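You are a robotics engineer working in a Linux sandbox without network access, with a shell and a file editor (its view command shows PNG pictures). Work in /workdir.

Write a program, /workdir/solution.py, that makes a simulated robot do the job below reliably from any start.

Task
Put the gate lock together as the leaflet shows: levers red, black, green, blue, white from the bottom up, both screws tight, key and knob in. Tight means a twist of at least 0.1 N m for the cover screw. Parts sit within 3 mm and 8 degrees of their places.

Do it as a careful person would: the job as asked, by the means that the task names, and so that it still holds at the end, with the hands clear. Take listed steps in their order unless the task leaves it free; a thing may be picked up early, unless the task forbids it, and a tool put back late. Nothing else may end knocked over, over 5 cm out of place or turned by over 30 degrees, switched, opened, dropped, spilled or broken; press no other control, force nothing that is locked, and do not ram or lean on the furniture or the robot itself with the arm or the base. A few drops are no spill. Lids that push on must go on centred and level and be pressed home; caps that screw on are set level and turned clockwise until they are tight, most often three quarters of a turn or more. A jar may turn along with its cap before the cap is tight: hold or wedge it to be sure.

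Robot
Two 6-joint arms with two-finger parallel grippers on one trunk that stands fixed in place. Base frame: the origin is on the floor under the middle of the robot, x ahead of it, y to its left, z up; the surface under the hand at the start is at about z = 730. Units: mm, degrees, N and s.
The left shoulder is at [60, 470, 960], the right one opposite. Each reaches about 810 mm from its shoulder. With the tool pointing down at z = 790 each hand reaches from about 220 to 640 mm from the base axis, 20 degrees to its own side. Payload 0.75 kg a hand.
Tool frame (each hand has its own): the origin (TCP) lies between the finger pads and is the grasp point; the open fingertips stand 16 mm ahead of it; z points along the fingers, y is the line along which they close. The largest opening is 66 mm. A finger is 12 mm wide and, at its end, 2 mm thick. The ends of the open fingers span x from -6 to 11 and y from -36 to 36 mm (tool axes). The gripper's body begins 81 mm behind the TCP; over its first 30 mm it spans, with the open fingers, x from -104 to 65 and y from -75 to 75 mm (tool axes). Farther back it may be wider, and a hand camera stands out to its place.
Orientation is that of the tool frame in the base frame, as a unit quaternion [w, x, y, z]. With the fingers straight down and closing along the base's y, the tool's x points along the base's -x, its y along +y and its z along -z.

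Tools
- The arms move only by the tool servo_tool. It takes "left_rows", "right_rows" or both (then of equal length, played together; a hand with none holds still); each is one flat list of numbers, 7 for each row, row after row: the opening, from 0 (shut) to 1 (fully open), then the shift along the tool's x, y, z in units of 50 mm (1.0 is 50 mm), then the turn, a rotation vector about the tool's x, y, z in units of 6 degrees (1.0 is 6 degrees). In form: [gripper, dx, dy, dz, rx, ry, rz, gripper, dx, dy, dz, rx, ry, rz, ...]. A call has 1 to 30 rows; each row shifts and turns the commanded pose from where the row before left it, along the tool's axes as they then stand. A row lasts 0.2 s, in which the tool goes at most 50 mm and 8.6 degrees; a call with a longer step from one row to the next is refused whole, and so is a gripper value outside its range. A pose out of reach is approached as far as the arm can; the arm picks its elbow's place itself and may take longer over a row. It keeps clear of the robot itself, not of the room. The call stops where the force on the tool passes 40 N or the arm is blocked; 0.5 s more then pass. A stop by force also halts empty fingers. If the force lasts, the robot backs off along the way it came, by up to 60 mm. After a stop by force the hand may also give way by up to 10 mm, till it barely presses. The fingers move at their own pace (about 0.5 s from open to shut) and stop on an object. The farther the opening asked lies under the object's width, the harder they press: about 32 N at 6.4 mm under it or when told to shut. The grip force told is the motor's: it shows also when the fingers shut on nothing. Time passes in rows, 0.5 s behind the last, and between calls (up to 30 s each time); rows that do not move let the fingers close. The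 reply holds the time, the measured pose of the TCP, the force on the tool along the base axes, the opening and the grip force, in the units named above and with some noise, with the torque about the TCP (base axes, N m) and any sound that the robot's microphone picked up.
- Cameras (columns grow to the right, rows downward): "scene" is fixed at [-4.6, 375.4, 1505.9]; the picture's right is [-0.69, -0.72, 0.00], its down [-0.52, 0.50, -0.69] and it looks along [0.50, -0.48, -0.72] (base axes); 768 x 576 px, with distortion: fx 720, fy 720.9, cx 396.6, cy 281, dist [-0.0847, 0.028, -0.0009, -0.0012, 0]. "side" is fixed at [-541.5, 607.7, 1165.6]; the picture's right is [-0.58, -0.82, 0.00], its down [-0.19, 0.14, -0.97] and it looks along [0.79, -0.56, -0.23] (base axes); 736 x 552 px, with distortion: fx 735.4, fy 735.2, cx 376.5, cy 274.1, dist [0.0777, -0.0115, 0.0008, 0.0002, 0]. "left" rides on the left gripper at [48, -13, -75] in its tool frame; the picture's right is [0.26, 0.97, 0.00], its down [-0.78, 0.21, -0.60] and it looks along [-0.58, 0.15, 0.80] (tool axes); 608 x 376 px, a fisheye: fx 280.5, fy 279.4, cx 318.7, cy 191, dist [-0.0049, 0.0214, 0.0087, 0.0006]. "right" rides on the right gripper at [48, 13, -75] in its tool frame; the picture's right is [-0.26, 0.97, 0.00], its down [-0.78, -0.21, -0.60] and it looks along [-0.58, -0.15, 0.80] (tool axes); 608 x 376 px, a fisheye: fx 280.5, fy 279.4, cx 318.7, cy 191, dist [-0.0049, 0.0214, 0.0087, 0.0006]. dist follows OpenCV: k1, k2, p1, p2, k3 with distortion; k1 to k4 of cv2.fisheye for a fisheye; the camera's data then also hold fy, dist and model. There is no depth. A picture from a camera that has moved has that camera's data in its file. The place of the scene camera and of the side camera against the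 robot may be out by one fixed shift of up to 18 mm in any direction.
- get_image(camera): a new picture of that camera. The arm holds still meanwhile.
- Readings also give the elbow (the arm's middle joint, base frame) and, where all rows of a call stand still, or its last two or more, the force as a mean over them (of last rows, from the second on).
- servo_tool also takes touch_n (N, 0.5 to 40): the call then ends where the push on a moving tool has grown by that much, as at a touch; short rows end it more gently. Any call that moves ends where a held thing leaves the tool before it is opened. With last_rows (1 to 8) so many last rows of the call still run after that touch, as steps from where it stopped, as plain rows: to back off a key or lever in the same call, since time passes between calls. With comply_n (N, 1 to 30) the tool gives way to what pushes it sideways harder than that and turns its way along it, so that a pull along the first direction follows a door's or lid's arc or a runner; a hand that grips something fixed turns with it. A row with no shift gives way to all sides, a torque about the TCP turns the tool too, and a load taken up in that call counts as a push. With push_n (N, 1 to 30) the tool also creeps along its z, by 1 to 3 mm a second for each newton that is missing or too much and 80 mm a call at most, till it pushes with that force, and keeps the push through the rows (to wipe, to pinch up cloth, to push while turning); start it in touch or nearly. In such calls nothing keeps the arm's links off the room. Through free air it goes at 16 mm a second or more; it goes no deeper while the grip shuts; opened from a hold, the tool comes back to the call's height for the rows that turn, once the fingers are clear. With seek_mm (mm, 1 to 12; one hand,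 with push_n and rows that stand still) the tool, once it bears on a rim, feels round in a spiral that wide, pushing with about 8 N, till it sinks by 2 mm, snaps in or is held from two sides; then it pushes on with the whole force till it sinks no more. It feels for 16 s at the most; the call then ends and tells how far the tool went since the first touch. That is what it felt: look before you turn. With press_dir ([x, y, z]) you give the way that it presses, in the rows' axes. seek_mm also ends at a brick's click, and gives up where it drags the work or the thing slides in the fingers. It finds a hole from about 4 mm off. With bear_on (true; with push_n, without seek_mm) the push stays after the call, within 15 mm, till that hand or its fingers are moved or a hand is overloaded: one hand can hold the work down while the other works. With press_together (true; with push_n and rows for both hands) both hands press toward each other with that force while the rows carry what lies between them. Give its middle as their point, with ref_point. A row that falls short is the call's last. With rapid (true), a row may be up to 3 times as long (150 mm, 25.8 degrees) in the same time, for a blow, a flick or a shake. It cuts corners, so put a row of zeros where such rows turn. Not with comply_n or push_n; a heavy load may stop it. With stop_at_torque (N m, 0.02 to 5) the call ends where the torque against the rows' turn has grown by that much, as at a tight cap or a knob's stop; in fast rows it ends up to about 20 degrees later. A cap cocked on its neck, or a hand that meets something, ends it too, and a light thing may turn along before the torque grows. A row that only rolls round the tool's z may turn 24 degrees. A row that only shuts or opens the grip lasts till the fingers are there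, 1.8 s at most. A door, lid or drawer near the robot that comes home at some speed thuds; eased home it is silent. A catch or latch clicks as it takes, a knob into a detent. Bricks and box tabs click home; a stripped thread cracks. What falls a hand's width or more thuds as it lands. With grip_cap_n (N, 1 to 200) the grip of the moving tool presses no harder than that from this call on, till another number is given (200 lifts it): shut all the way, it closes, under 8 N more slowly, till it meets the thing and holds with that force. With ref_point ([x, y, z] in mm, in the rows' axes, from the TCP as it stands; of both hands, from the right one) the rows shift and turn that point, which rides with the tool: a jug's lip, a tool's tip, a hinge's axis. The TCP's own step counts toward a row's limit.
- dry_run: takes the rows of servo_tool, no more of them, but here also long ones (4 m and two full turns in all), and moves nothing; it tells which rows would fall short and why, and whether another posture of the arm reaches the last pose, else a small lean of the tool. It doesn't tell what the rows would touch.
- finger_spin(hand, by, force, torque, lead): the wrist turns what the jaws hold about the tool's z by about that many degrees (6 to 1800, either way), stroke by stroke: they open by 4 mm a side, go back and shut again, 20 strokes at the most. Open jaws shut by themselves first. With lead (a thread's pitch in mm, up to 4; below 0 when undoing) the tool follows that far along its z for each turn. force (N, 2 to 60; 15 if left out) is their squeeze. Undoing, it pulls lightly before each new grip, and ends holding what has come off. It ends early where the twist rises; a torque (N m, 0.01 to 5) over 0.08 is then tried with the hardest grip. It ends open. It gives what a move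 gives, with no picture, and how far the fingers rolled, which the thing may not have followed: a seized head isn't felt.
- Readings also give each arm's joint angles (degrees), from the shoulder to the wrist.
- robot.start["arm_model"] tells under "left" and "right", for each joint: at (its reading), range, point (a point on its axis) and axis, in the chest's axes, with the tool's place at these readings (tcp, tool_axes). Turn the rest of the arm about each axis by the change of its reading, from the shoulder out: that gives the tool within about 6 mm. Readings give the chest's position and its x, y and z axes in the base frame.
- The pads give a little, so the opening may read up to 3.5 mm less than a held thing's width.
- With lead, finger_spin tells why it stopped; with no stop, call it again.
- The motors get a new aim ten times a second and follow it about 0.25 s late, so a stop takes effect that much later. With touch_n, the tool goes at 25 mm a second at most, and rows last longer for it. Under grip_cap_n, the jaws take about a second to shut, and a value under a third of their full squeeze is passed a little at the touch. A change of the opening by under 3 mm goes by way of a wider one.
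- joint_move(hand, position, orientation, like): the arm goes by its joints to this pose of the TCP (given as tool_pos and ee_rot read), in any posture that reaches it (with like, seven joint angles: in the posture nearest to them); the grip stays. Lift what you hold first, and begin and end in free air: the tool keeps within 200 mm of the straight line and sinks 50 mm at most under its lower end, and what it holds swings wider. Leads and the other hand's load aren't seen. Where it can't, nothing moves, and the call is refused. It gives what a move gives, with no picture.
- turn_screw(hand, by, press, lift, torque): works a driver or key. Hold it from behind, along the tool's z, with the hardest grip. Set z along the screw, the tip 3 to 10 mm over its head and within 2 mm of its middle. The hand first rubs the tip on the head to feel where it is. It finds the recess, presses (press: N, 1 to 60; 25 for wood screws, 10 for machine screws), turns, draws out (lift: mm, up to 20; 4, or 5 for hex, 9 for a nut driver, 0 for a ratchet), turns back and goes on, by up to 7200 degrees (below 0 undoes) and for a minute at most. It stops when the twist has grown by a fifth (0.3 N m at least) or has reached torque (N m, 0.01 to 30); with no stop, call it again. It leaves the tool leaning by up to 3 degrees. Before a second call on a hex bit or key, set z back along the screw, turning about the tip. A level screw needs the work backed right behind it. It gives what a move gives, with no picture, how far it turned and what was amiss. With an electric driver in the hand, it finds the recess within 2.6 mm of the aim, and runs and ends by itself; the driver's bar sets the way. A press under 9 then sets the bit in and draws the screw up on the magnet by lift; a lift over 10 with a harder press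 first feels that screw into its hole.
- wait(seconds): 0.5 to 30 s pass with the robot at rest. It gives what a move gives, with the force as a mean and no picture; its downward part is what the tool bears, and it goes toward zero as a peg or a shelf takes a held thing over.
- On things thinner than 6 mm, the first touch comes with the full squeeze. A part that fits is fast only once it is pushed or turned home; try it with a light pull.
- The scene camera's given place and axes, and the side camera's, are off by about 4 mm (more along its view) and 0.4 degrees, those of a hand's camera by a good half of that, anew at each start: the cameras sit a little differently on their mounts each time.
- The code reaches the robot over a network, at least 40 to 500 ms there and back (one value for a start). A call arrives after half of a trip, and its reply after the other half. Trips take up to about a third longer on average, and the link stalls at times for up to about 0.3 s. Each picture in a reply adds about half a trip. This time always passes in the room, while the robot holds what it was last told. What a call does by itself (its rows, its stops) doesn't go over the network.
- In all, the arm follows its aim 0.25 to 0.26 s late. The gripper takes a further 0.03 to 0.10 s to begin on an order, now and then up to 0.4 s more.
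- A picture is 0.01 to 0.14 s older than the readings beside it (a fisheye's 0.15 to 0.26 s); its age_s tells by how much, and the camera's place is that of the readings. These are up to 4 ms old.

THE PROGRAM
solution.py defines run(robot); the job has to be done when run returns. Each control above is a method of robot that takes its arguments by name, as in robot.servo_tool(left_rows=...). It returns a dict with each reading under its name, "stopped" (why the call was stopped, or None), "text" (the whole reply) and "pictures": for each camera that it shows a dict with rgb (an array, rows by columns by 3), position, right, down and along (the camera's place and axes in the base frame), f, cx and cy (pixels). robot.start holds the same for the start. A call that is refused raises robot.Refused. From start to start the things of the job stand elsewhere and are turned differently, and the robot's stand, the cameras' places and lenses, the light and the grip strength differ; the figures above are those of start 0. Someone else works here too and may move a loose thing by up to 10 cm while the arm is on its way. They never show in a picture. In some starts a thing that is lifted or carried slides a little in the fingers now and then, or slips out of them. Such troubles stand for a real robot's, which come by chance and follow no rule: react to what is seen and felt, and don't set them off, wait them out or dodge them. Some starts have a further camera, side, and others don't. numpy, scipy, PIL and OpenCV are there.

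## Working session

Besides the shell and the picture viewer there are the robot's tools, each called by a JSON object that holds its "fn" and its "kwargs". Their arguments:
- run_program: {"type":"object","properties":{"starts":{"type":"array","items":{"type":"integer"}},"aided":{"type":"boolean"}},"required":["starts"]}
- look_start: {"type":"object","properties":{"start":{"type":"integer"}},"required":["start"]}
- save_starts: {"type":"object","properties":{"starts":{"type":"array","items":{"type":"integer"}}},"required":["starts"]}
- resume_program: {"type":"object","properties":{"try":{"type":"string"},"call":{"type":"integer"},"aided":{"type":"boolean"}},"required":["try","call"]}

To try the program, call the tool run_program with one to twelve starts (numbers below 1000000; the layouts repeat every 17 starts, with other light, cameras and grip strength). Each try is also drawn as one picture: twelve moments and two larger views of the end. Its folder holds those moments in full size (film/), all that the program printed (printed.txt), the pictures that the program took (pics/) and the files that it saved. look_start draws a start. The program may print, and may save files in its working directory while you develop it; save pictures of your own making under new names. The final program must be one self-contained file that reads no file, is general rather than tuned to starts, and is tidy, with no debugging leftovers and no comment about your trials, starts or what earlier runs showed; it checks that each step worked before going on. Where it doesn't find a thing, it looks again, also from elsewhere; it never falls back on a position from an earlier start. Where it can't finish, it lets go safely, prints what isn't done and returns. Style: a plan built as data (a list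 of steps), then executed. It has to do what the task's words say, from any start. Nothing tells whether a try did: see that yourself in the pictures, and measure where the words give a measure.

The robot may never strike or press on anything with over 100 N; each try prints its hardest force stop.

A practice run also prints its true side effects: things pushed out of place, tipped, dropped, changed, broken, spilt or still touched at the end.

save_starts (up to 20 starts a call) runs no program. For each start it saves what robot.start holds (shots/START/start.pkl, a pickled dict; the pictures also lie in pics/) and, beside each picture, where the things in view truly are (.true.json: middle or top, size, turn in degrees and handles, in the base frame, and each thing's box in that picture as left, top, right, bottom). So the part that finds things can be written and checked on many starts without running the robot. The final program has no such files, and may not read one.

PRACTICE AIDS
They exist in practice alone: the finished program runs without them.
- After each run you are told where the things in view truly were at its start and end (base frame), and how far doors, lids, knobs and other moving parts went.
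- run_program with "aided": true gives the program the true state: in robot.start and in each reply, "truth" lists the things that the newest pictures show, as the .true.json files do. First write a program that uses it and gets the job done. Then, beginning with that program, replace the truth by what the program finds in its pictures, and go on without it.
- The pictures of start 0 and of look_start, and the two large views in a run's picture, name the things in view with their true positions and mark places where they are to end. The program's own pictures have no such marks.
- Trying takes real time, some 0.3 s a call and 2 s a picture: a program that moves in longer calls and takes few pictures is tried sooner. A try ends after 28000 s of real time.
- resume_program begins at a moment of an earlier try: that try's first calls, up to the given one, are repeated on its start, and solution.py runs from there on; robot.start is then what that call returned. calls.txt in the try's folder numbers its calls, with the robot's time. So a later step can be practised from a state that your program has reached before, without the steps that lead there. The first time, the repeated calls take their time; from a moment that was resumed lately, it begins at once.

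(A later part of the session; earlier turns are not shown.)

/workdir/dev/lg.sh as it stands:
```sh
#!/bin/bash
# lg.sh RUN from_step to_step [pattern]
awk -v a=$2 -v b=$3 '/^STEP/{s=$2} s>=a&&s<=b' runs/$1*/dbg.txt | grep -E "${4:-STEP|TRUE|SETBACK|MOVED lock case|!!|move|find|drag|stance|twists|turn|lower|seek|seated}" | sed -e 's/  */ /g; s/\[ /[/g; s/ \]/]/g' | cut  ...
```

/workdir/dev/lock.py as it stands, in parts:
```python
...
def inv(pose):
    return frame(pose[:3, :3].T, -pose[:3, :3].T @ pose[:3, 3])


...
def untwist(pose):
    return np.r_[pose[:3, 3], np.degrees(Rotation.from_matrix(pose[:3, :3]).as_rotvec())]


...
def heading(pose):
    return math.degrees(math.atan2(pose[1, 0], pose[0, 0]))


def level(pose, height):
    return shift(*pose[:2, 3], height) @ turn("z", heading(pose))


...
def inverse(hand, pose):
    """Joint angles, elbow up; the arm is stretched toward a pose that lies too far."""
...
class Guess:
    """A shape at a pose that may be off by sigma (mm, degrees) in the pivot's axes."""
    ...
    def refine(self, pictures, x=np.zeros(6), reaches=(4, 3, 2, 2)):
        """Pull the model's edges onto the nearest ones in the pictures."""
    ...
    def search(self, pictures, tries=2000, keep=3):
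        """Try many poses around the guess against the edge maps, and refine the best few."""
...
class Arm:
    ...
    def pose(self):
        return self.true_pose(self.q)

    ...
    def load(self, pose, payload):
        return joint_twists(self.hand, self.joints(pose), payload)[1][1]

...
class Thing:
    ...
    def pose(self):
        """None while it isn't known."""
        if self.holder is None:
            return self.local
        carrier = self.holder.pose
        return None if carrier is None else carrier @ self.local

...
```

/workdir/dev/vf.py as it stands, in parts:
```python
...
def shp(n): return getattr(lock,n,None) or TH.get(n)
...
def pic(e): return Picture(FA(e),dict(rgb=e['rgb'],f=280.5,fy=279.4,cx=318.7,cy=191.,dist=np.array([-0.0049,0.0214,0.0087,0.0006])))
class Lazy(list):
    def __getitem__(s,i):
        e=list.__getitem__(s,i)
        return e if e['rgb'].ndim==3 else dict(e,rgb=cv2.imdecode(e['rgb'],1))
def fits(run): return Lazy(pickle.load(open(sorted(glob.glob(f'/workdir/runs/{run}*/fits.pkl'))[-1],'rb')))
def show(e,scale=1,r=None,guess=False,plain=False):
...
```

```bash
cd /workdir; dev/lg.sh 045_start41 13 13 "twist|grip|lower|COVER|SETBACK|stance|roll" | awk '/roll/{printf "%s/%s ",$3,$4; next} /COVER/{if(n++%2==0)printf "[%s] ",$4; next} /grip/{if($3==0)printf "g%s ",$5; next} /lower/{printf "low %s %s %s ",$2,$3,$4; next} {print}' | cut -c1-420;  dev/lg.sh 045_start34 15 15 "twist|grip|lower|COVER|SETBACK|stance|roll" | awk '/roll/{printf "%s/%s ",$3,$4; next} /COVER/{if(n++%2==0)printf "[%s] ",$4; next} /grip/{if($3==0)printf "g%s ",$5; next} /lower/{printf "low %s %s %s ",$2,$3,$4; next} {print}' | cut -c1-420
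```

```text
 stance right 2 591
[0.57/633] low [0.67 0.54 -0.06] g9.5 [0.60/626] low [-0.09 0.02 -0.37] g9.5 [0.62/660] low [0.49 0.24 0.48] g9.3 [0.62/681] low [-0.63 0.03 0.83] g9.7 [0.62/697] low [-0.68 -0.99 -0.68] g9.7 [0.63/643] low [-0.44 0.34 -0.33] g9.4 [0.64/666] low [0.71 -0.59 -0.13] g9.5 [0.64/573] low [1.91 1.64 2.55] g9.5 0.007/0.1 0.029/0.2 0.027/0.7 0.042/0.5 0.151/1.1 0.133/1.2  twist 0.142 62 [-5.3 -8.6 6.5] [([417.0, -100.0, 748
[0.69/519] low [0.18 1.3 2.84] g9.5 0.089/0.6 0.115/0.7 0.108/1.1 0.063/1.0 0.13/1.2 0.142/1.4  twist 0.136 62 [-0.8 -4.2 6.7] [([418.0, -100.0, 748.0], -79.0), ([447.0, -25.0, 755.0], 126.0)]
[0.71/525] low [0.81 0.66 2.89] g9.4 0.069/0.6 0.096/0.8 0.095/1.0 0.046/0.7 0.106/1.2 0.1/1.3  twist 0.103 62 [-2.9 -5.7 7.6] [([417.0, -100.0, 748.0], -79.0), ([447.0, -25.0, 755.0], 120.0)]
[0.67/523] low [-0.25 1.03 2.9] g9.6 0.039/0.6 0.045/0.5 0.114/1.2 0.1/1.1 0.15/1.2 0.139/1.1  twist 0.145 62 [0.5 -3.1 10.4] [([417.0, -100.0, 748.0], -79.0), ([447.0, -25.0, 755.0], 119.0)]
 stance right 2 445
[0.46/450] low [1.44 0.29 0.68] g9.4 [0.38/442]  SETBACK 708 the cover isn't where it was
[0.70/864] [0.72/666]  stance right 2 446
[0.66/672] low [0.06 -0.6 -0.21] g9.5 [0.65/692] low [0.45 -0.18 -0.06] g9.8 [0.65/675] low [0.29 -0.58 -0.69] g9.5 [0.65/681] low [-0.01 0.22 0.19] g9.6 [0.64/674] low [-0.35 0.38 -0.38] g9.8 [0.66/674] low [1.07 -0.05 0.48] g9.5 [0.44/388] low [-0.42 0. -0.15] g9.5 -0.018/-0.1 0.032/-0.1 0.032/0.2 -0.022/0.3 0.022/0.3 0.138/1.4  twist 0.08 63 [-0.8 -0.1 3.9] [([440.0, -134.0, 748.0], -83.0), ([475.0, -61.0, 755.0],
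[0.45/367] low [0.57 -0.12 0.43] g9.2 0.061/0.4 0.02/0.3 0.012/0.7 0.098/0.9 0.039/0.6 0.139/1.3  twist 0.089 63 [-1.1 -1.8 6.5] [([440.0, -134.0, 748.0], -83.0), ([475.0, -61.0, 755.0], 124.0), ([406.0, -205.0, 755.0], -86.0)]
[0.43/359] low [0.64 -0.23 -0.11] g8.1 0.0/0.0  SETBACK 820 stopped in row 2 (right hand): the held thing left the tool; the commanded pose is now the measured one
 stance right 2 443
[0.47/373] low [0.22 -0.05 -0.5] g9.3 0.022/0.3 0.021/-0.2 -0.019/0.1 0.02/0.3 0.041/0.2 0.02/0.4  twist 0.03 64 [-4.3 -0.1 1.8] [([441.0, -134.0, 748.0], -83.0), ([475.0, -61.0, 755.0], 125.0), ([407.0, -205.0, 755.0], -87.0)]
[0.46/362] low [0.76 -1.02 0.47] g0.0 -0.021/0.7 [0.49/397] low [0.37 0.33 -0.04] g0.0 -0.022/0.4 [0.46/377] low [0.45 -0.02 -0.76] g0.0 0.03/-0.0 [0.46/371] low [0.79 -0.44 0.15] g0.0 0.008/0.4 [0.48/364] low [0.55 0.42 -0.51] g0.0 [0.48/393] low [-0.29 0.5 0.26] g0.0 -0.011/0.7 [0.50/377] low [1.43 0.05 0.85] g0.0 0.008/0.7 [0.45/361] low [1.18 0.32 0.16] g0.0 [0.46/371] low [-0.07 0.75 0.78] g0.1 0.028/0.2 [0.50/4
 stance right 2 443
[0.54/390] low [-0.18 0.23 -0.13] g0.1 [0.55/388] low [0.63 0.86 -0.24] g0.0 -0.01/0.0 [0.57/465] low [0.19 -0.14 -0.56] g0.1 0.011/-0.2 [0.55/431] low [0.09 -0.64 0.08] g0.4 -0.029/0.0 [0.54/396] low [-0.42 0.29 0.08] g0.0 -0.02/0.1 [0.56/415] low [-0.36 1.2 0.02] g0.0 0.039/0.4 [0.55/432] low [0.14 0.26 0.67] g0.0 -0.009/-0.1 [0.46/286]  SETBACK 1007 the cover isn't where it was
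[0.70/850]  stance right 2 450
[0.37/300]  SETBACK 1017 the cover isn't where it was
```

```bash
cd /workdir; for d in runs/04[0-5]*/ runs/03[5-9]*/; do [ -f $d/dbg.txt ] && echo -n "$(basename $d): " && grep -E "grip (left|right) 0 " $d/dbg.txt | awk '{a[$2]+=$6;n[$2]++} END{for(k in a) printf "%s %.1f  ",k,a[k]/n[k]; print ""}'; done; cat dev/x13.py; cat dev/x14.py; python3 -c "
import json;t=json.load(open('/workdir/shots/0/pics/000_scene.true.json')) if False else None
import glob;f=sorted(glob.glob('/workdir/shots/0/**/*scene*.true.json',recursive=True))[0];t=json.load(open(f));t=t['things'] if isinstance(t,dict) else t
for x in t: print({k:v for k,v in x.items() if k!='box'})" | cut -c1-260
```

```text
040_start1: right 32.0  
041_start1: 
042_start1: right 33.1  
043_start17: right 27.1  
043_start18: left 33.0  right 31.4  
043_start21: left 32.9  right 33.0  
043_start31: left 33.0  right 32.7  
044_start1: 
045_start34: left 33.1  right 30.9  
045_start35: 
045_start36: 
045_start37: 
045_start38: 
045_start39: 
045_start40: 
045_start41: left 32.9  right 27.7  
045_start42: 
045_start43: 
045_start44: 
045_start46: 
035_start1: left 33.0  right 32.8  
036_start1: 
036_start2: 
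036_start3: 
036_start4: 
037_start1: left 33.0  right 32.9  
037_start2: left 33.0  right 33.2  
037_start3: left 32.6  right 32.9  
037_start5: left 28.0  right 28.0  
038_start1: 
039_start1: 
def tr(H): 
    return [(x['centre'],x['yaw']) for x in H.robot.last if x['name'] in('cover screw','lock case') and x['centre'][2]>745]
def setup(robot):
    global H,sc,arm,base,tool,off
    H=begin(robot,RESUME); STATE['log']=True
    sc=H.scene; base=sc.things['cover']; arm=H.arms['right']
    for a in H.arms.values(): a.lag=Lag(a.hand); a.lag.lose_aim(a.q)
    head=apply(base.pose,(-68,43,2.6))
    out=bearing(arm.hand,head)
    def tool(h,roll=0,e=0): return shift(*apply(base.pose,(-68,43,2.6+h)))@turn('z',out)@turn('y',-LEAN)@DOWN@turn('z',roll)@shift(-e,0,-16)
    def off(): return apply(inv(arm.pose@shift(z=16)),apply(base.pose,(-68,43,4.6)))
LEAN=4

def place(roll,e,h=1.5,look=True):
    arm.opening=21
    arm.line(raised(arm.pose,12)); arm.roll(roll-arm.q[5])
    sc.see(base,arm.look()); dbg('  ',tr(H))
    if True: H.approach(arm,tool(h,roll,e),(14,9,4.5,0))
    arm.grip(0); dbg('  placed',off())
def show(n): dbg('   ',n,arm.q[5].round(1),(arm.aim-arm.q)[5].round(2),off(),arm.force,round(arm.twist,3),arm.width)
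def main(robot):
    setup(robot)
    place(-150,0); arm.roll(300); show('long'); arm.grip(21)
    done=False
    for k in range(5):
        place(-40,2)
        for j in range(5):
            arm.roll(16); show('step')
            if arm.twist>0.07: done=True; break
        arm.grip(21)
        if done: break
    checkpoint(26); print('ck26',STATE['calls'])
    for n in ('slow','slow','fast','fast','rapid','deep','shut','spin'):
        dbg('TECH',n)
        place(-24,3.8,0 if n=='deep' else 1.5)
        try:
            if n=='slow':
                for j in range(4): arm.roll(10,pace=4); show(n)
            elif n in('fast','deep'): arm.roll(47.9); show(n)
            elif n=='rapid': arm.roll(50,pace=25,rapid=True); show(n)
            elif n=='shut':
                arm.grip(21); arm.opening=0; arm.roll(60,pace=15); show(n)
            elif n=='spin':
                arm.read(H.robot.finger_spin(hand='right',by=45,force=60,torque=0.3)); arm.guess_aim(); show(n)
        except H.robot.Refused as e: dbg('refused',e)
        arm.grip(21)
    H.lift(arm,20); arm.look(); dbg(tr(H))
def main(robot):
    H=begin(robot); OUT=[]
    H.arms['right'].follow([H.arms['right'].joints(PARKING['right'])])
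    a=H.arms['left']
    for x,y,lean,yaw in ((440,10,14,0),(380,150,5,70)):
        P=np.array([x,y,860.]); G=shift(*P)@turn('z',bearing('left',P))@turn('y',-lean)@DOWN@turn('z',yaw)
        a.follow([a.joints(raised(G,60))],rest=1); gl=Glide(a,G)
        for h in (22,15,10,5,0): a.line(gl.above(G,h))
        a.direction=np.array([0,1,0,0,0,0]); base=a.aim_for(a.q); a.send([base],rest=1); q0=a.q.copy(); p0=a.pose
        def rec(tag):
            d=(a.pose[:3,3]-p0[:3,3])@turn('z',bearing('left',P))[:3,:3]
            print(tag,'aim',(a.aim-base).round(2),'dq',(a.q-q0).round(2),'d',d.round(1),a.force.round(1)); OUT.append((tag,a.aim.copy(),a.q.copy()))
        cur=base.copy()
        for sgn,n in ((1,7),(-1,12),(1,10)):
            for k in range(n):
                cur=cur+sgn*np.array([0,0,0,.1,.12,0]); a.send([cur]); rec('w')
        for k in range(10):
            cur=cur+np.array([0,.12,0,0,0,0]); a.send([cur]); rec('j2')
    pickle.dump(OUT,open('out.pkl','wb'))
{'name': 'lock case', 'centre': [466.0, -105.0, 748.0], 'size': [170.0, 120.0, 37.0], 'yaw': -89.0, 'tilt': 0, 'foot_top_z': [730.0, 767.0]}
{'name': 'dead bolt', 'centre': [419.0, -334.0, 742.0], 'size': [156.0, 26.0, 25.0], 'yaw': -77.0, 'tilt': 0, 'foot_top_z': [730.0, 755.0]}
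{'name': 'brass ward ring', 'centre': [555.0, -1.0, 734.0], 'size': [19.0, 19.0, 9.0], 'yaw': 26.0, 'tilt': 0, 'foot_top_z': [730.0, 739.0]}
{'name': 'red-marked lock lever', 'centre': [595.0, 205.0, 746.0], 'size': [77.0, 36.0, 4.0], 'yaw': -88.0, 'tilt': 0, 'foot_top_z': [744.0, 748.0]}
{'name': 'black-marked lock lever', 'centre': [442.0, 199.0, 746.0], 'size': [77.0, 32.0, 4.0], 'yaw': -88.0, 'tilt': 0, 'foot_top_z': [744.0, 748.0]}
{'name': 'green-marked lock lever', 'centre': [648.0, 207.0, 746.0], 'size': [77.0, 34.0, 4.0], 'yaw': -88.0, 'tilt': 0, 'foot_top_z': [744.0, 748.0]}
{'name': 'blue-marked lock lever', 'centre': [493.0, 201.0, 746.0], 'size': [77.0, 33.0, 4.0], 'yaw': -88.0, 'tilt': 0, 'foot_top_z': [744.0, 748.0]}
{'name': 'white-marked lock lever', 'centre': [543.0, 203.0, 746.0], 'size': [77.0, 38.0, 4.0], 'yaw': -88.0, 'tilt': 0, 'foot_top_z': [744.0, 748.0]}
{'name': 'bevelled latch', 'centre': [328.0, -416.0, 742.0], 'size': [144.0, 32.0, 24.0], 'yaw': -91.0, 'tilt': 0, 'foot_top_z': [730.0, 754.0]}
{'name': 'brass follower', 'centre': [375.0, 137.0, 743.0], 'size': [27.0, 22.0, 25.0], 'yaw': -24.0, 'tilt': 0, 'foot_top_z': [730.0, 755.0]}
{'name': 'lock cover plate', 'centre': [550.0, -357.0, 751.0], 'size': [170.0, 120.0, 15.0], 'yaw': -88.0, 'tilt': 0, 'foot_top_z': [744.0, 759.0]}
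{'name': 'gate key', 'centre': [608.0, -89.0, 779.0], 'size': [10.0, 36.0, 86.0], 'yaw': -80.0, 'tilt': 0, 'foot_top_z': [736.0, 822.0]}
{'name': 'brass door knob', 'centre': [343.0, -248.0, 767.0], 'size': [46.0, 46.0, 75.0], 'yaw': 119.0, 'tilt': 0, 'foot_top_z': [730.0, 805.0]}
{'name': 'cover screw', 'centre': [360.0, 29.0, 742.0], 'size': [11.0, 11.0, 24.0], 'yaw': 164.0, 'tilt': 0, 'foot_top_z': [730.0, 754.0]}
{'name': 'cover screw', 'centre': [381.0, -28.0, 742.0], 'size': [11.0, 11.0, 24.0], 'yaw': -37.0, 'tilt': 0, 'foot_top_z': [730.0, 754.0]}
{'name': 'cross screwdriver', 'centre': [295.0, 9.0, 745.0], 'size': [204.0, 34.0, 31.0], 'yaw': -98.0, 'tilt': 0, 'foot_top_z': [730.0, 761.0], 'handles': [[302.0, 65.0, 745.0]]}
```

View /workdir/start0/pics/000_scene.png

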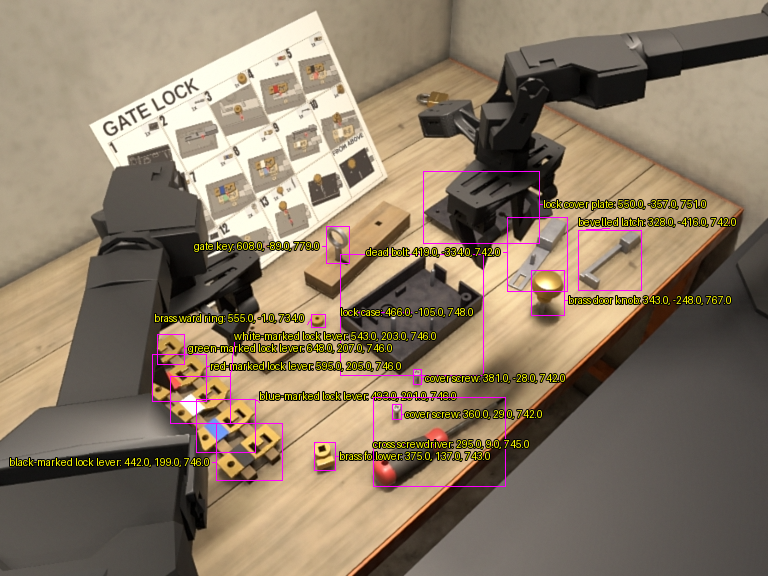

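```bash
cd /workdir; dev/lg.sh 045_start41 8 8 "." | sed -n '1,50p' | tail -32; cd dev; export OMP_NUM_THREADS=1; python3 vf.py 045_start41 148g,150g 1.5
```

```text
 #137 c251 LATCH 0.70/281 [1.56 0.23 -1.97 0.02 -0.46 -0.03]
 #138 c251 CASE 0.79/1027 [0.18 -0.13 -0.23 0.07 -0.1 0.03]
 #139 c251 CASE 0.79/1028 [0.18 -0.14 -0.23 0.08 -0.1 0.03]
 aim [0.33 0.4 38.72 3.96 0.48 -0.15]
 approach 5 [-1.03 -0.23 -0.27] [0.09 -0.12 -0.16]
 approach 5 [0.07 -0.34 -0.59] [0.05 0. -0.11]
 lineup [0.62 -0.28 0.76] [-3.5 -2.1 -1.5] [36. 50. 63. -3. 68. 116.]
 lower [0.74 -0.83 0.93] [6.3 4.8 -4.4]
 lower [0.74 -0.83 0.93] [6.3 4.8 -4.4]
 #140 c262 LATCH 0.75/296 [0.9 -0.09 -0.49 0.31 -0.73 -0.08]
 #141 c262 LATCH 0.75/296 [0.97 -0.06 -0.7 0.44 -0.83 -0.07]
 #142 c262 CASE 0.79/852 [0.11 -0.65 -0.13 0.52 -0.2 0.2]
 #143 c262 CASE 0.79/850 [0.11 -0.64 -0.13 0.52 -0.2 0.2]
 aim [1.78 0.26 8.74 -1.14 0.17 -0.12]
 #144 c267 LATCH 0.69/343 [0.8 -0.16 -0.12 -1.02 -0.44 -0.19]
 #145 c267 LATCH 0.69/344 [0.85 -0.14 -0.24 -1.09 -0.45 -0.22]
 #146 c267 CASE 0.77/807 [0.04 -0.57 -0.4 0.79 -0.14 0.]
 #147 c267 CASE 0.77/812 [0.04 -0.57 -0.39 0.8 -0.14 0.]
 aim [0.65 2.21 8.73 0.69 0.56 -0.14]
 adjusted [-0.09 0.16 -0.07]
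 grip right 22.5 -> 22.4 0.0
 #148 c270 CASE 0.67/900 [-0.9 2.56 -2.25 0.22 -0.22 0.33]
 #149 c270 CASE 0.68/901 [-0.9 2.58 -2.24 0.2 -0.21 0.32]
 #150 c270 LATCH 0.44/173 [0.3 -6.82 -0.18 0.08 -0.24 -2.15]
 #151 c270 LATCH 0.75/158 [-2.59 -12.45 -7.21 -10.06 10.78 -1.11]
 seated latch None [33.34 51. 3.92 0.09 -0.24 -2.17]
 SETBACK 270 the latch isn't in its place
 grip left 40.1 -> 40.1 0.0
 move right lean 14 w 18 cost 2.6 True [508.47 -115.74 733.33] [501.08 -112.31 742.19]
 #152 c275 LATCH 0.14/57 [-12.13 -119.9 2.11 0.02 -0.54 2.05]
 #153 c275 LATCH 0.23/47 [-33.71 -185.99 4.6 -0.23 -0.34 -3.82]
 SETBACK 275 the latch isn't where it was
```

View /workdir/m1.png

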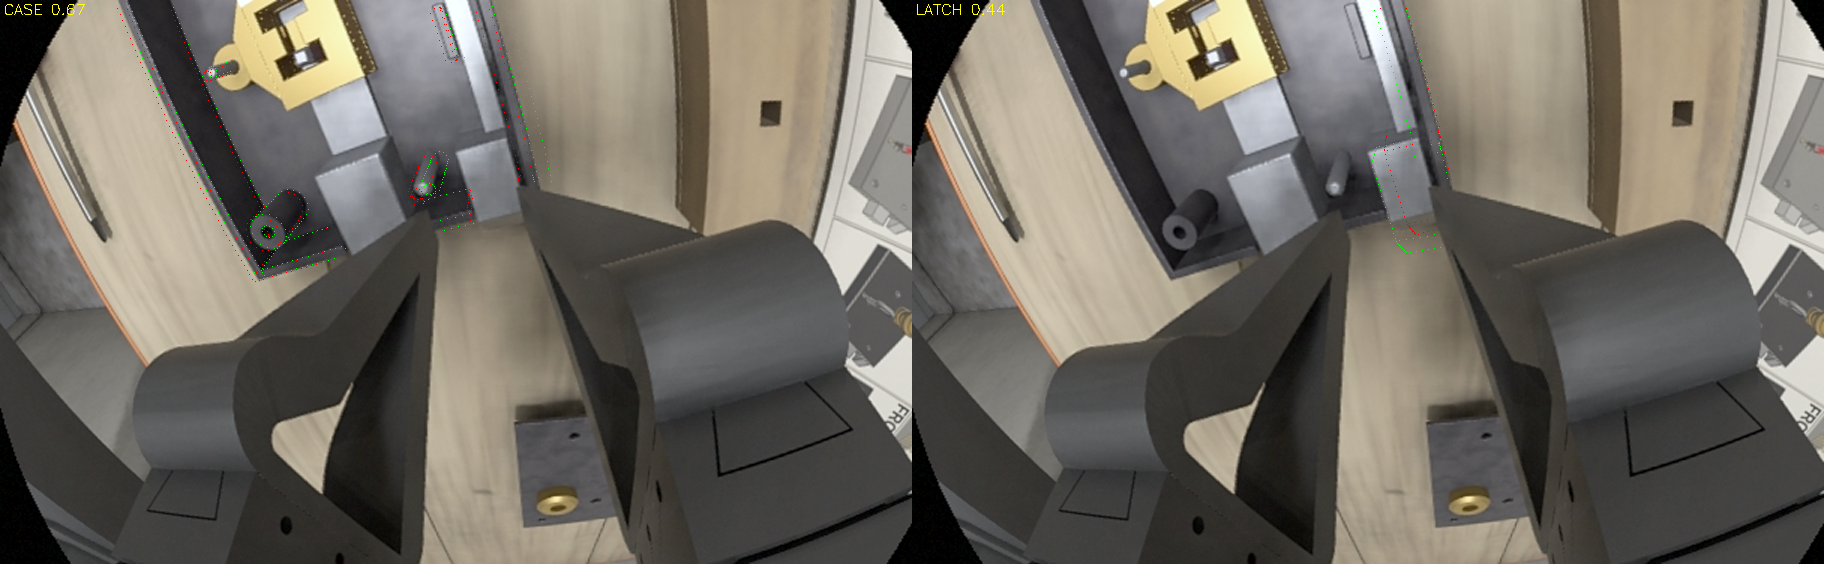

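```bash
cd /workdir/dev; export OMP_NUM_THREADS=1; cat > ff1.py <<'E'
from vf import *
L=fits(sys.argv[1])
for i in map(int,sys.argv[2].split(',')):
    e=L[i]; p=pic(e); sh=shp(e['name']); sol=[(shp(n),T) for n,T in e['solids'] if shp(n)]
    g=Guess(sh,e['guess'],e['pivot'],e['sigma'],sol); print(i,e['name'],np.round(e['sigma'],2))
    def d(f): return untwist(inv(g.pivot)@f.pose@inv(g.pose)@g.pivot).round(1)
    f=g.refine([p]); print(' from0',round(f.score,2),round(f.support),d(f))
    f=g.search([p]); print(' search',round(f.score,2),round(f.support),d(f))
    f=g.search([p],keep=10); print(' search10',round(f.score,2),round(f.support),d(f))
    r=np.random.default_rng(1); fs=[g.refine([p],r.normal(size=6)*g.sigma*.8) for _ in range(30)]
    for f in sorted(fs,key=lambda f:-f.score)[:12:2]: print('   ',round(f.score,2),round(f.support),d(f))
E
python3 ff1.py 045_start41 148,146,150
```

```text
148 CASE [2.76 2.61 0.55 0.37 0.37 2.02]
 from0 0.43 624 [-0.5 -0.9 -1.7 -0.3  0.5 -0.2]
 search 0.67 900 [-0.9  2.6 -2.3  0.2 -0.2  0.3]
 search10 0.67 900 [-0.9  2.6 -2.3  0.2 -0.2  0.3]
    0.66 881 [-0.   2.3 -2.4  0.4  0.4 -0.2]
    0.43 621 [-1.1 -1.6 -1.9  1.   1.1  1.7]
    0.43 623 [-0.5 -0.8 -1.7 -0.3  0.5 -0.2]
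    0.42 587 [-2.2  1.4  0.1  0.6  0.8  1.6]
    0.42 611 [-1.  -1.  -1.6 -0.   0.1  0.1]
    0.4 586 [-0.3 -1.2 -1.6  0.2  0.5 -0.2]
146 CASE [2.74 2.59 0.55 0.37 0.37 2.02]
 from0 0.77 806 [ 0.  -0.6 -0.4  0.8 -0.2  0. ]
 search 0.77 807 [ 0.  -0.6 -0.4  0.8 -0.1  0. ]
 search10 0.77 807 [ 0.  -0.6 -0.4  0.8 -0.1  0. ]
    0.77 811 [ 0.  -0.6 -0.4  0.8 -0.1  0. ]
    0.77 808 [ 0.  -0.6 -0.4  0.8 -0.2  0. ]
    0.77 805 [ 0.  -0.6 -0.4  0.8 -0.2  0. ]
    0.76 801 [-0.  -0.6 -0.4  0.8 -0.2  0.1]
    0.76 800 [-0.  -0.5 -0.4  0.8 -0.2  0. ]
    0.68 744 [ 0.3 -1.3 -0.6  1.2 -0.1 -0. ]
150 LATCH [0.8 0.8 0.4 0.5 0.5 1.5]
 from0 0.17 47 [ 0.8 -2.3 -0.2  0.  -0.1 -0.3]
 search 0.44 173 [ 0.3 -6.8 -0.2  0.1 -0.2 -2.1]
 search10 0.44 173 [ 0.3 -6.8 -0.2  0.1 -0.2 -2.1]
    0.19 57 [ 1.  -2.3 -0.3  0.   0.1  1.2]
    0.18 54 [ 1.  -2.1 -0.3  0.   0.   0.7]
    0.17 49 [ 0.8 -2.1 -0.2  0.  -0.1 -1.1]
    0.17 50 [ 1.  -2.3 -0.3  0.   0.   1.1]
    0.17 48 [ 0.7 -2.1 -0.2  0.  -0.1 -1. ]
    0.17 47 [ 0.8 -2.3 -0.2 -0.  -0.1  0. ]
```

```bash
cd /workdir/dev; export OMP_NUM_THREADS=1; cat > ff2.py <<'E'
from vf import *
L=fits('045_start41')
e=L[148]; p=pic(e); sh=shp(e['name']); sol=[(shp(n),T) for n,T in e['solids'] if shp(n)]
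for i in (138,142,146,148): print(untwist(L[i]['guess']).round(2),untwist(L[i]['fit']).round(2))
g=Guess(sh,level(e['guess'],730),e['pivot'],(4,4,3,1.5,1.5,2),sol); f=g.search([p],tries=6000,keep=10); print(f.score,f.support,untwist(f.pose))
a=show(e,4)[:900,300:1700]; b=show(dict(e,fit=f.pose,score=f.score),4)[:900,300:1700]
cv2.imwrite('/workdir/m1.png',np.r_[a[:800],b[:800]][...,::-1])
E
python3 ff2.py
```

```text
[446.74 -92.19 730.06  -0.1   -0.16 -80.05] [446.67 -92.42 729.84  -0.11  -0.3  -80.02]
[446.7  -92.42 729.86  -0.11  -0.28 -80.03] [446.26 -92.68 729.76   0.19  -0.8  -79.82]
[446.34 -92.71 729.82   0.18  -0.76 -79.84] [446.07 -92.87 729.52   0.75  -1.42 -79.84]
[446.15 -92.89 729.58   0.74  -1.39 -79.85] [448.65 -91.68 727.65   0.77  -1.72 -79.52]
0.724889706483769 1045.789024831757 [446.18 -92.88 725.94   0.55  -2.11 -79.01]
```

View /workdir/m1.png

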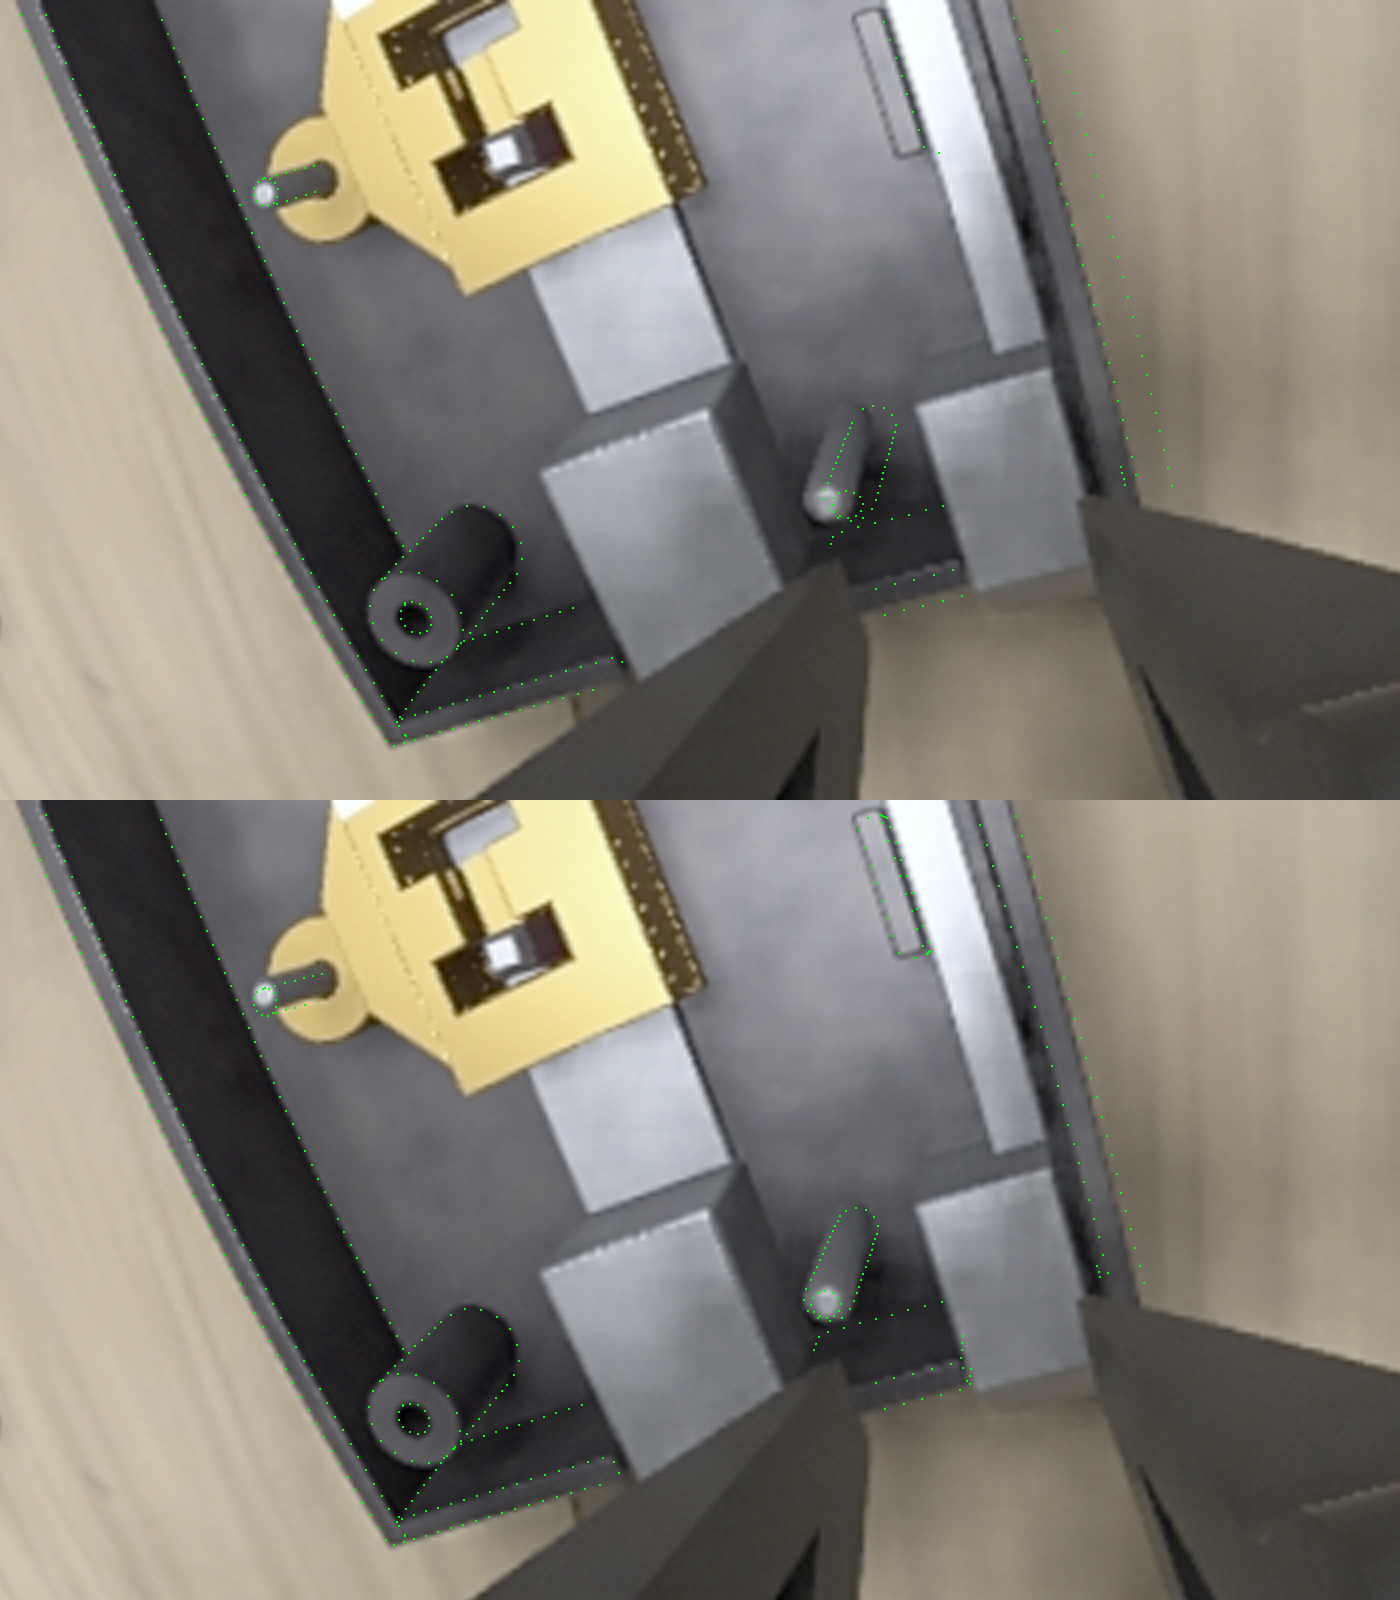

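```bash
cd /workdir/dev; export OMP_NUM_THREADS=1; cat > ff3.py <<'E'
from vf import *
for run in sys.argv[1:]:
  L=fits(run); last=None
  for i in range(len(L)):
    e=list.__getitem__(L,i)
    if e['name'] in('CASE','COVER') and e['call']!=last and e['width']>0:
        last=e['call']; F=e['fit']; 
        if e['name']=='COVER' and F[2,3]>770: continue
        q=inverse(e['hand'],e['tool'])
        print(i,e['call'],e['name'],e['hand'][0],round(e['score'],2),'z',round(F[2,3],1),'tilt',np.degrees(F[:2,2]).round(1),'xy',F[:2,3].round(1),round(heading(F),1),'w',round(e['width']),'q',q.round().astype(int))
E
python3 ff3.py 045_start41 | head -70
```

```text
6 31 CASE r 0.74 z 731.8 tilt [-0.5  0.4] xy [444.5 -94.8] -80.8 w 26 q [ 35  37  82  12  58 -70]
10 33 CASE r 0.73 z 731.3 tilt [-0.4  0.4] xy [444.4 -95. ] -80.9 w 26 q [ 35  37  84  13  55 -72]
14 47 CASE r 0.62 z 730.4 tilt [-0.1  0.3] xy [445.7 -94.3] -80.4 w 26 q [ 34  42  86  18  47 -78]
18 52 CASE r 0.63 z 730.3 tilt [-0.1  0.2] xy [445.  -94.5] -80.8 w 26 q [ 34  42  86  18  47 -77]
22 57 CASE r 0.62 z 730.1 tilt [0.  0.2] xy [444.8 -94.5] -80.8 w 26 q [ 34  42  86  17  47 -76]
26 62 CASE r 0.64 z 729.9 tilt [0.1 0.2] xy [445.1 -94.5] -80.7 w 26 q [ 34  42  86  18  48 -78]
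28 65 CASE r 0.72 z 730.2 tilt [-0.2  0.2] xy [447.7 -92.5] -79.9 w 31 q [ 34  38  85  17  52 -76]
38 78 CASE l 0.68 z 731.4 tilt [ 0.  -0.2] xy [449.1 -92. ] -79.9 w 18 q [-51  58  54 -32  43  63]
42 80 CASE l 0.66 z 730.4 tilt [ 0.2 -0.3] xy [447.8 -92.2] -80.0 w 18 q [-51  61  48 -31  47  61]
44 95 CASE l 0.71 z 730.4 tilt [ 0.1 -0.2] xy [446.5 -91.4] -80.0 w 24 q [-51  61  46 -32  51  60]
54 109 CASE l 0.79 z 731.6 tilt [0.1 0.1] xy [446.6 -92.7] -80.0 w 29 q [ -53   58   45   -6   56 -152]
58 111 CASE l 0.78 z 731.0 tilt [0.2 0. ] xy [447.  -92.2] -80.0 w 29 q [ -52   60   44   -9   56 -150]
60 124 CASE l 0.78 z 730.5 tilt [0.2 0. ] xy [447.5 -91.6] -79.9 w 35 q [ -51   63   38  -11   61 -149]
70 138 CASE l 0.72 z 729.7 tilt [ 0.2 -0.2] xy [446. -91.] -80.0 w 29 q [-52  53  57 -13  43  34]
74 140 CASE l 0.71 z 729.9 tilt [ 0.2 -0.1] xy [446.4 -91.4] -80.1 w 29 q [-51  55  55 -14  43  35]
76 154 CASE l 0.72 z 730.0 tilt [ 0.2 -0.1] xy [446.8 -91.1] -80.0 w 35 q [-50  56  53 -17  47  36]
86 165 CASE l 0.72 z 730.1 tilt [ 0.2 -0. ] xy [446.8 -91.4] -80.0 w 29 q [-52  54  57 -14  43  35]
90 167 CASE l 0.72 z 730.2 tilt [ 0.2 -0. ] xy [447.  -91.5] -80.0 w 29 q [-51  56  54 -15  44  36]
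92 181 CASE l 0.71 z 729.9 tilt [ 0.2 -0. ] xy [446.9 -91.7] -80.0 w 35 q [-50  56  53 -16  47  36]
102 194 CASE l 0.72 z 729.7 tilt [0.2 0. ] xy [447.1 -91.5] -80.0 w 29 q [-52  54  57 -13  43  35]
106 196 CASE l 0.72 z 730.0 tilt [0.2 0. ] xy [447.1 -91.7] -80.0 w 29 q [-51  56  55 -15  43  37]
108 208 CASE l 0.71 z 730.2 tilt [ 0.1 -0. ] xy [447.3 -91.9] -79.9 w 35 q [-51  57  51 -16  49  37]
118 221 CASE l 0.72 z 729.8 tilt [ 0.1 -0. ] xy [447.1 -91.8] -80.0 w 29 q [-52  54  55 -13  44  34]
122 223 CASE l 0.71 z 730.0 tilt [0.1 0.1] xy [447. -92.] -80.0 w 29 q [-51  56  55 -15  43  36]
124 236 CASE l 0.7 z 730.1 tilt [ 0.1 -0. ] xy [447.4 -91.8] -79.9 w 35 q [-51  56  51 -16  49  36]
134 249 CASE r 0.8 z 730.0 tilt [-0.1  0.2] xy [446.5 -92. ] -80.0 w 18 q [ 37  45  67  -3  65 117]
138 251 CASE r 0.79 z 729.8 tilt [-0.1  0.3] xy [446.7 -92.4] -80.0 w 18 q [ 36  46  69  -1  62 117]
142 262 CASE r 0.79 z 729.8 tilt [-0.7  0.4] xy [446.3 -92.7] -79.8 w 18 q [ 35  51  64   0  65 115]
146 267 CASE r 0.77 z 729.5 tilt [-1.5  0.3] xy [446.1 -92.9] -79.7 w 18 q [ 36  50  65   0  63 116]
148 270 CASE r 0.67 z 727.7 tilt [-1.8  0.6] xy [448.7 -91.7] -79.1 w 22 q [ 36  47  64   0  68 116]
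177 349 CASE r 0.73 z 730.5 tilt [-0.2  0.1] xy [447.1 -91.9] -79.4 w 19 q [ 41  48  65  11  57 -61]
181 351 CASE r 0.7 z 730.5 tilt [-0.2  0.1] xy [447.  -92.2] -79.4 w 19 q [ 41  51  63  12  58 -61]
183 360 CASE r 0.68 z 730.6 tilt [-0.3  0.1] xy [447.1 -92.3] -79.5 w 26 q [ 40  51  58  13  65 -61]
187 362 CASE r 0.7 z 729.5 tilt [0.  0.4] xy [447.  -92.1] -79.8 w 14 q [ 47  37  84  11  53 -60]
189 371 CASE r 0.67 z 729.5 tilt [-0.1  0.3] xy [417.5 -99.8] -79.8 w 14 q [ 48  32  95  16  44 -61]
191 373 COVER r 0.71 z 745.2 tilt [ 0.5 -0.5] xy [ 570.  -393.6] 91.6 w 42 q [ 8 37 85 -4 58 68]
203 396 COVER r 0.71 z 759.9 tilt [-0.8  0.3] xy [418.2 -99.4] -79.3 w 37 q [ 44  50  57   6  74 -90]
211 408 COVER r 0.7 z 760.6 tilt [1.5 0.4] xy [418.5 -99.3] -79.5 w 10 q [48 46 66  2 53  7]
215 410 COVER r 0.68 z 761.2 tilt [1.9 0.5] xy [418.4 -99.3] -79.5 w 10 q [48 49 63  3 55  6]
217 422 COVER r 0.73 z 761.2 tilt [1.9 0.4] xy [418.  -99.4] -79.4 w 21 q [49 50 57  1 62  8]
221 425 COVER r 0.57 z 761.2 tilt [ 1.8 -0.3] xy [ 418.1 -100.5] -79.5 w 21 q [  49   60   41    0   78 -150]
223 435 COVER r 0.6 z 760.8 tilt [ 1.1 -0.5] xy [ 418.1 -100.1] -79.4 w 21 q [  49   60   40    0   77 -150]
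225 445 COVER r 0.62 z 760.6 tilt [ 0.7 -0.5] xy [ 418.1 -100.2] -79.4 w 20 q [  49   59   42    0   76 -150]
227 455 COVER r 0.62 z 760.5 tilt [ 0.6 -0.5] xy [418.2 -99.9] -79.4 w 21 q [  49   60   41    0   77 -150]
229 465 COVER r 0.62 z 760.2 tilt [ 0.3 -0.4] xy [418.1 -99.5] -79.3 w 20 q [  49   59   42    0   77 -150]
231 475 COVER r 0.63 z 759.3 tilt [-0.7 -0.4] xy [418.  -99.5] -79.3 w 20 q [  48   60   42    0   76 -150]
233 485 COVER r 0.64 z 759.3 tilt [-0.9 -0.5] xy [418.1 -99.3] -79.2 w 21 q [  49   60   41    0   76 -150]
235 495 COVER r 0.64 z 758.4 tilt [0.3 0.3] xy [417.7 -98.2] -79.0 w 20 q [ 49  60  42   0  75 -20]
237 511 COVER r 0.69 z 758.4 tilt [0.6 0.3] xy [418.1 -98.2] -79.1 w 20 q [ 49  61  37   0  78 -20]
239 526 COVER r 0.71 z 758.5 tilt [0.7 0.3] xy [417.9 -98.1] -78.9 w 21 q [ 49  61  38   0  78 -19]
241 541 COVER r 0.67 z 758.4 tilt [0.7 0.3] xy [418.1 -97.6] -78.8 w 21 q [ 48  61  38   0  78 -20]
249 568 COVER l 0.69 z 759.9 tilt [0.4 0.1] xy [418.2 -97.5] -79.0 w 10 q [-62  60  49  -8  27   7]
253 570 COVER l 0.68 z 760.2 tilt [0.4 0. ] xy [417.8 -97.8] -78.8 w 10 q [-62  61  48  -6  28   6]
257 583 COVER l 0.66 z 760.3 tilt [ 0.4 -0. ] xy [417.9 -97.6] -78.9 w 10 q [-63  59  53   1  24  -1]
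261 599 COVER l 0.67 z 760.4 tilt [ 0.4 -0. ] xy [417.9 -97.9] -78.9 w 10 q [-63  59  54   2  22  -2]
265 612 COVER l 0.69 z 760.2 tilt [ 0.3 -0. ] xy [418.  -98.1] -78.9 w 10 q [-63  58  58   1  16  -2]
269 626 COVER l 0.67 z 760.2 tilt [ 0.4 -0. ] xy [417.8 -97.7] -79.1 w 10 q [-63  55  61  -2  15   0]
273 628 COVER l 0.64 z 760.6 tilt [ 0.2 -0.1] xy [417.9 -98.6] -78.8 w 10 q [-63  57  59   1  14  -2]
277 641 COVER l 0.65 z 760.3 tilt [ 0.3 -0.1] xy [418.2 -97.9] -78.9 w 10 q [-63  58  58   2  15  -3]
281 657 COVER l 0.64 z 760.3 tilt [ 0.3 -0.1] xy [418.  -97.9] -79.0 w 10 q [-63  57  59   1  15  -2]
285 670 COVER l 0.63 z 760.4 tilt [ 0.3 -0.2] xy [417.8 -97.6] -79.0 w 10 q [-63  57  60   3  14  -4]
289 687 COVER l 0.62 z 760.2 tilt [ 0.3 -0.2] xy [418.2 -97.8] -79.2 w 10 q [-62  55  62  -3  15   2]
293 689 COVER l 0.66 z 760.6 tilt [ 0.1 -0.5] xy [417.6 -97.7] -79.4 w 10 q [-63  57  59   1  14  -2]
295 705 COVER l 0.63 z 761.8 tilt [ 0.8 -0.4] xy [419.4 -96.2] -82.4 w 20 q [-63  58  52   6  26  -5]
299 709 COVER r 0.34 z 763.9 tilt [-0.  -2.7] xy [418.7 -96.3] -77.8 w 21 q [  43   30   98    0   51 -150]
301 717 COVER r 0.71 z 759.6 tilt [0.6 0.5] xy [418.1 -97.3] -79.2 w 66 q [48 30 69  0 81 42]
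304 720 COVER r 0.7 z 760.5 tilt [-0.9  0.9] xy [418.8 -97.8] -78.2 w 21 q [  42   31   98    0   50 -149]
306 730 COVER r 0.68 z 760.1 tilt [-0.8  1.1] xy [418.6 -97.4] -78.2 w 21 q [  42   31   98    0   49 -150]
308 739 COVER r 0.68 z 760.2 tilt [-0.7  1.1] xy [418.7 -97.6] -78.1 w 21 q [  42   31   97    0   49 -150]
310 748 COVER r 0.68 z 759.9 tilt [-0.6  1.1] xy [418.8 -97.6] -78.1 w 21 q [  42   30   98    1   49 -150]
```

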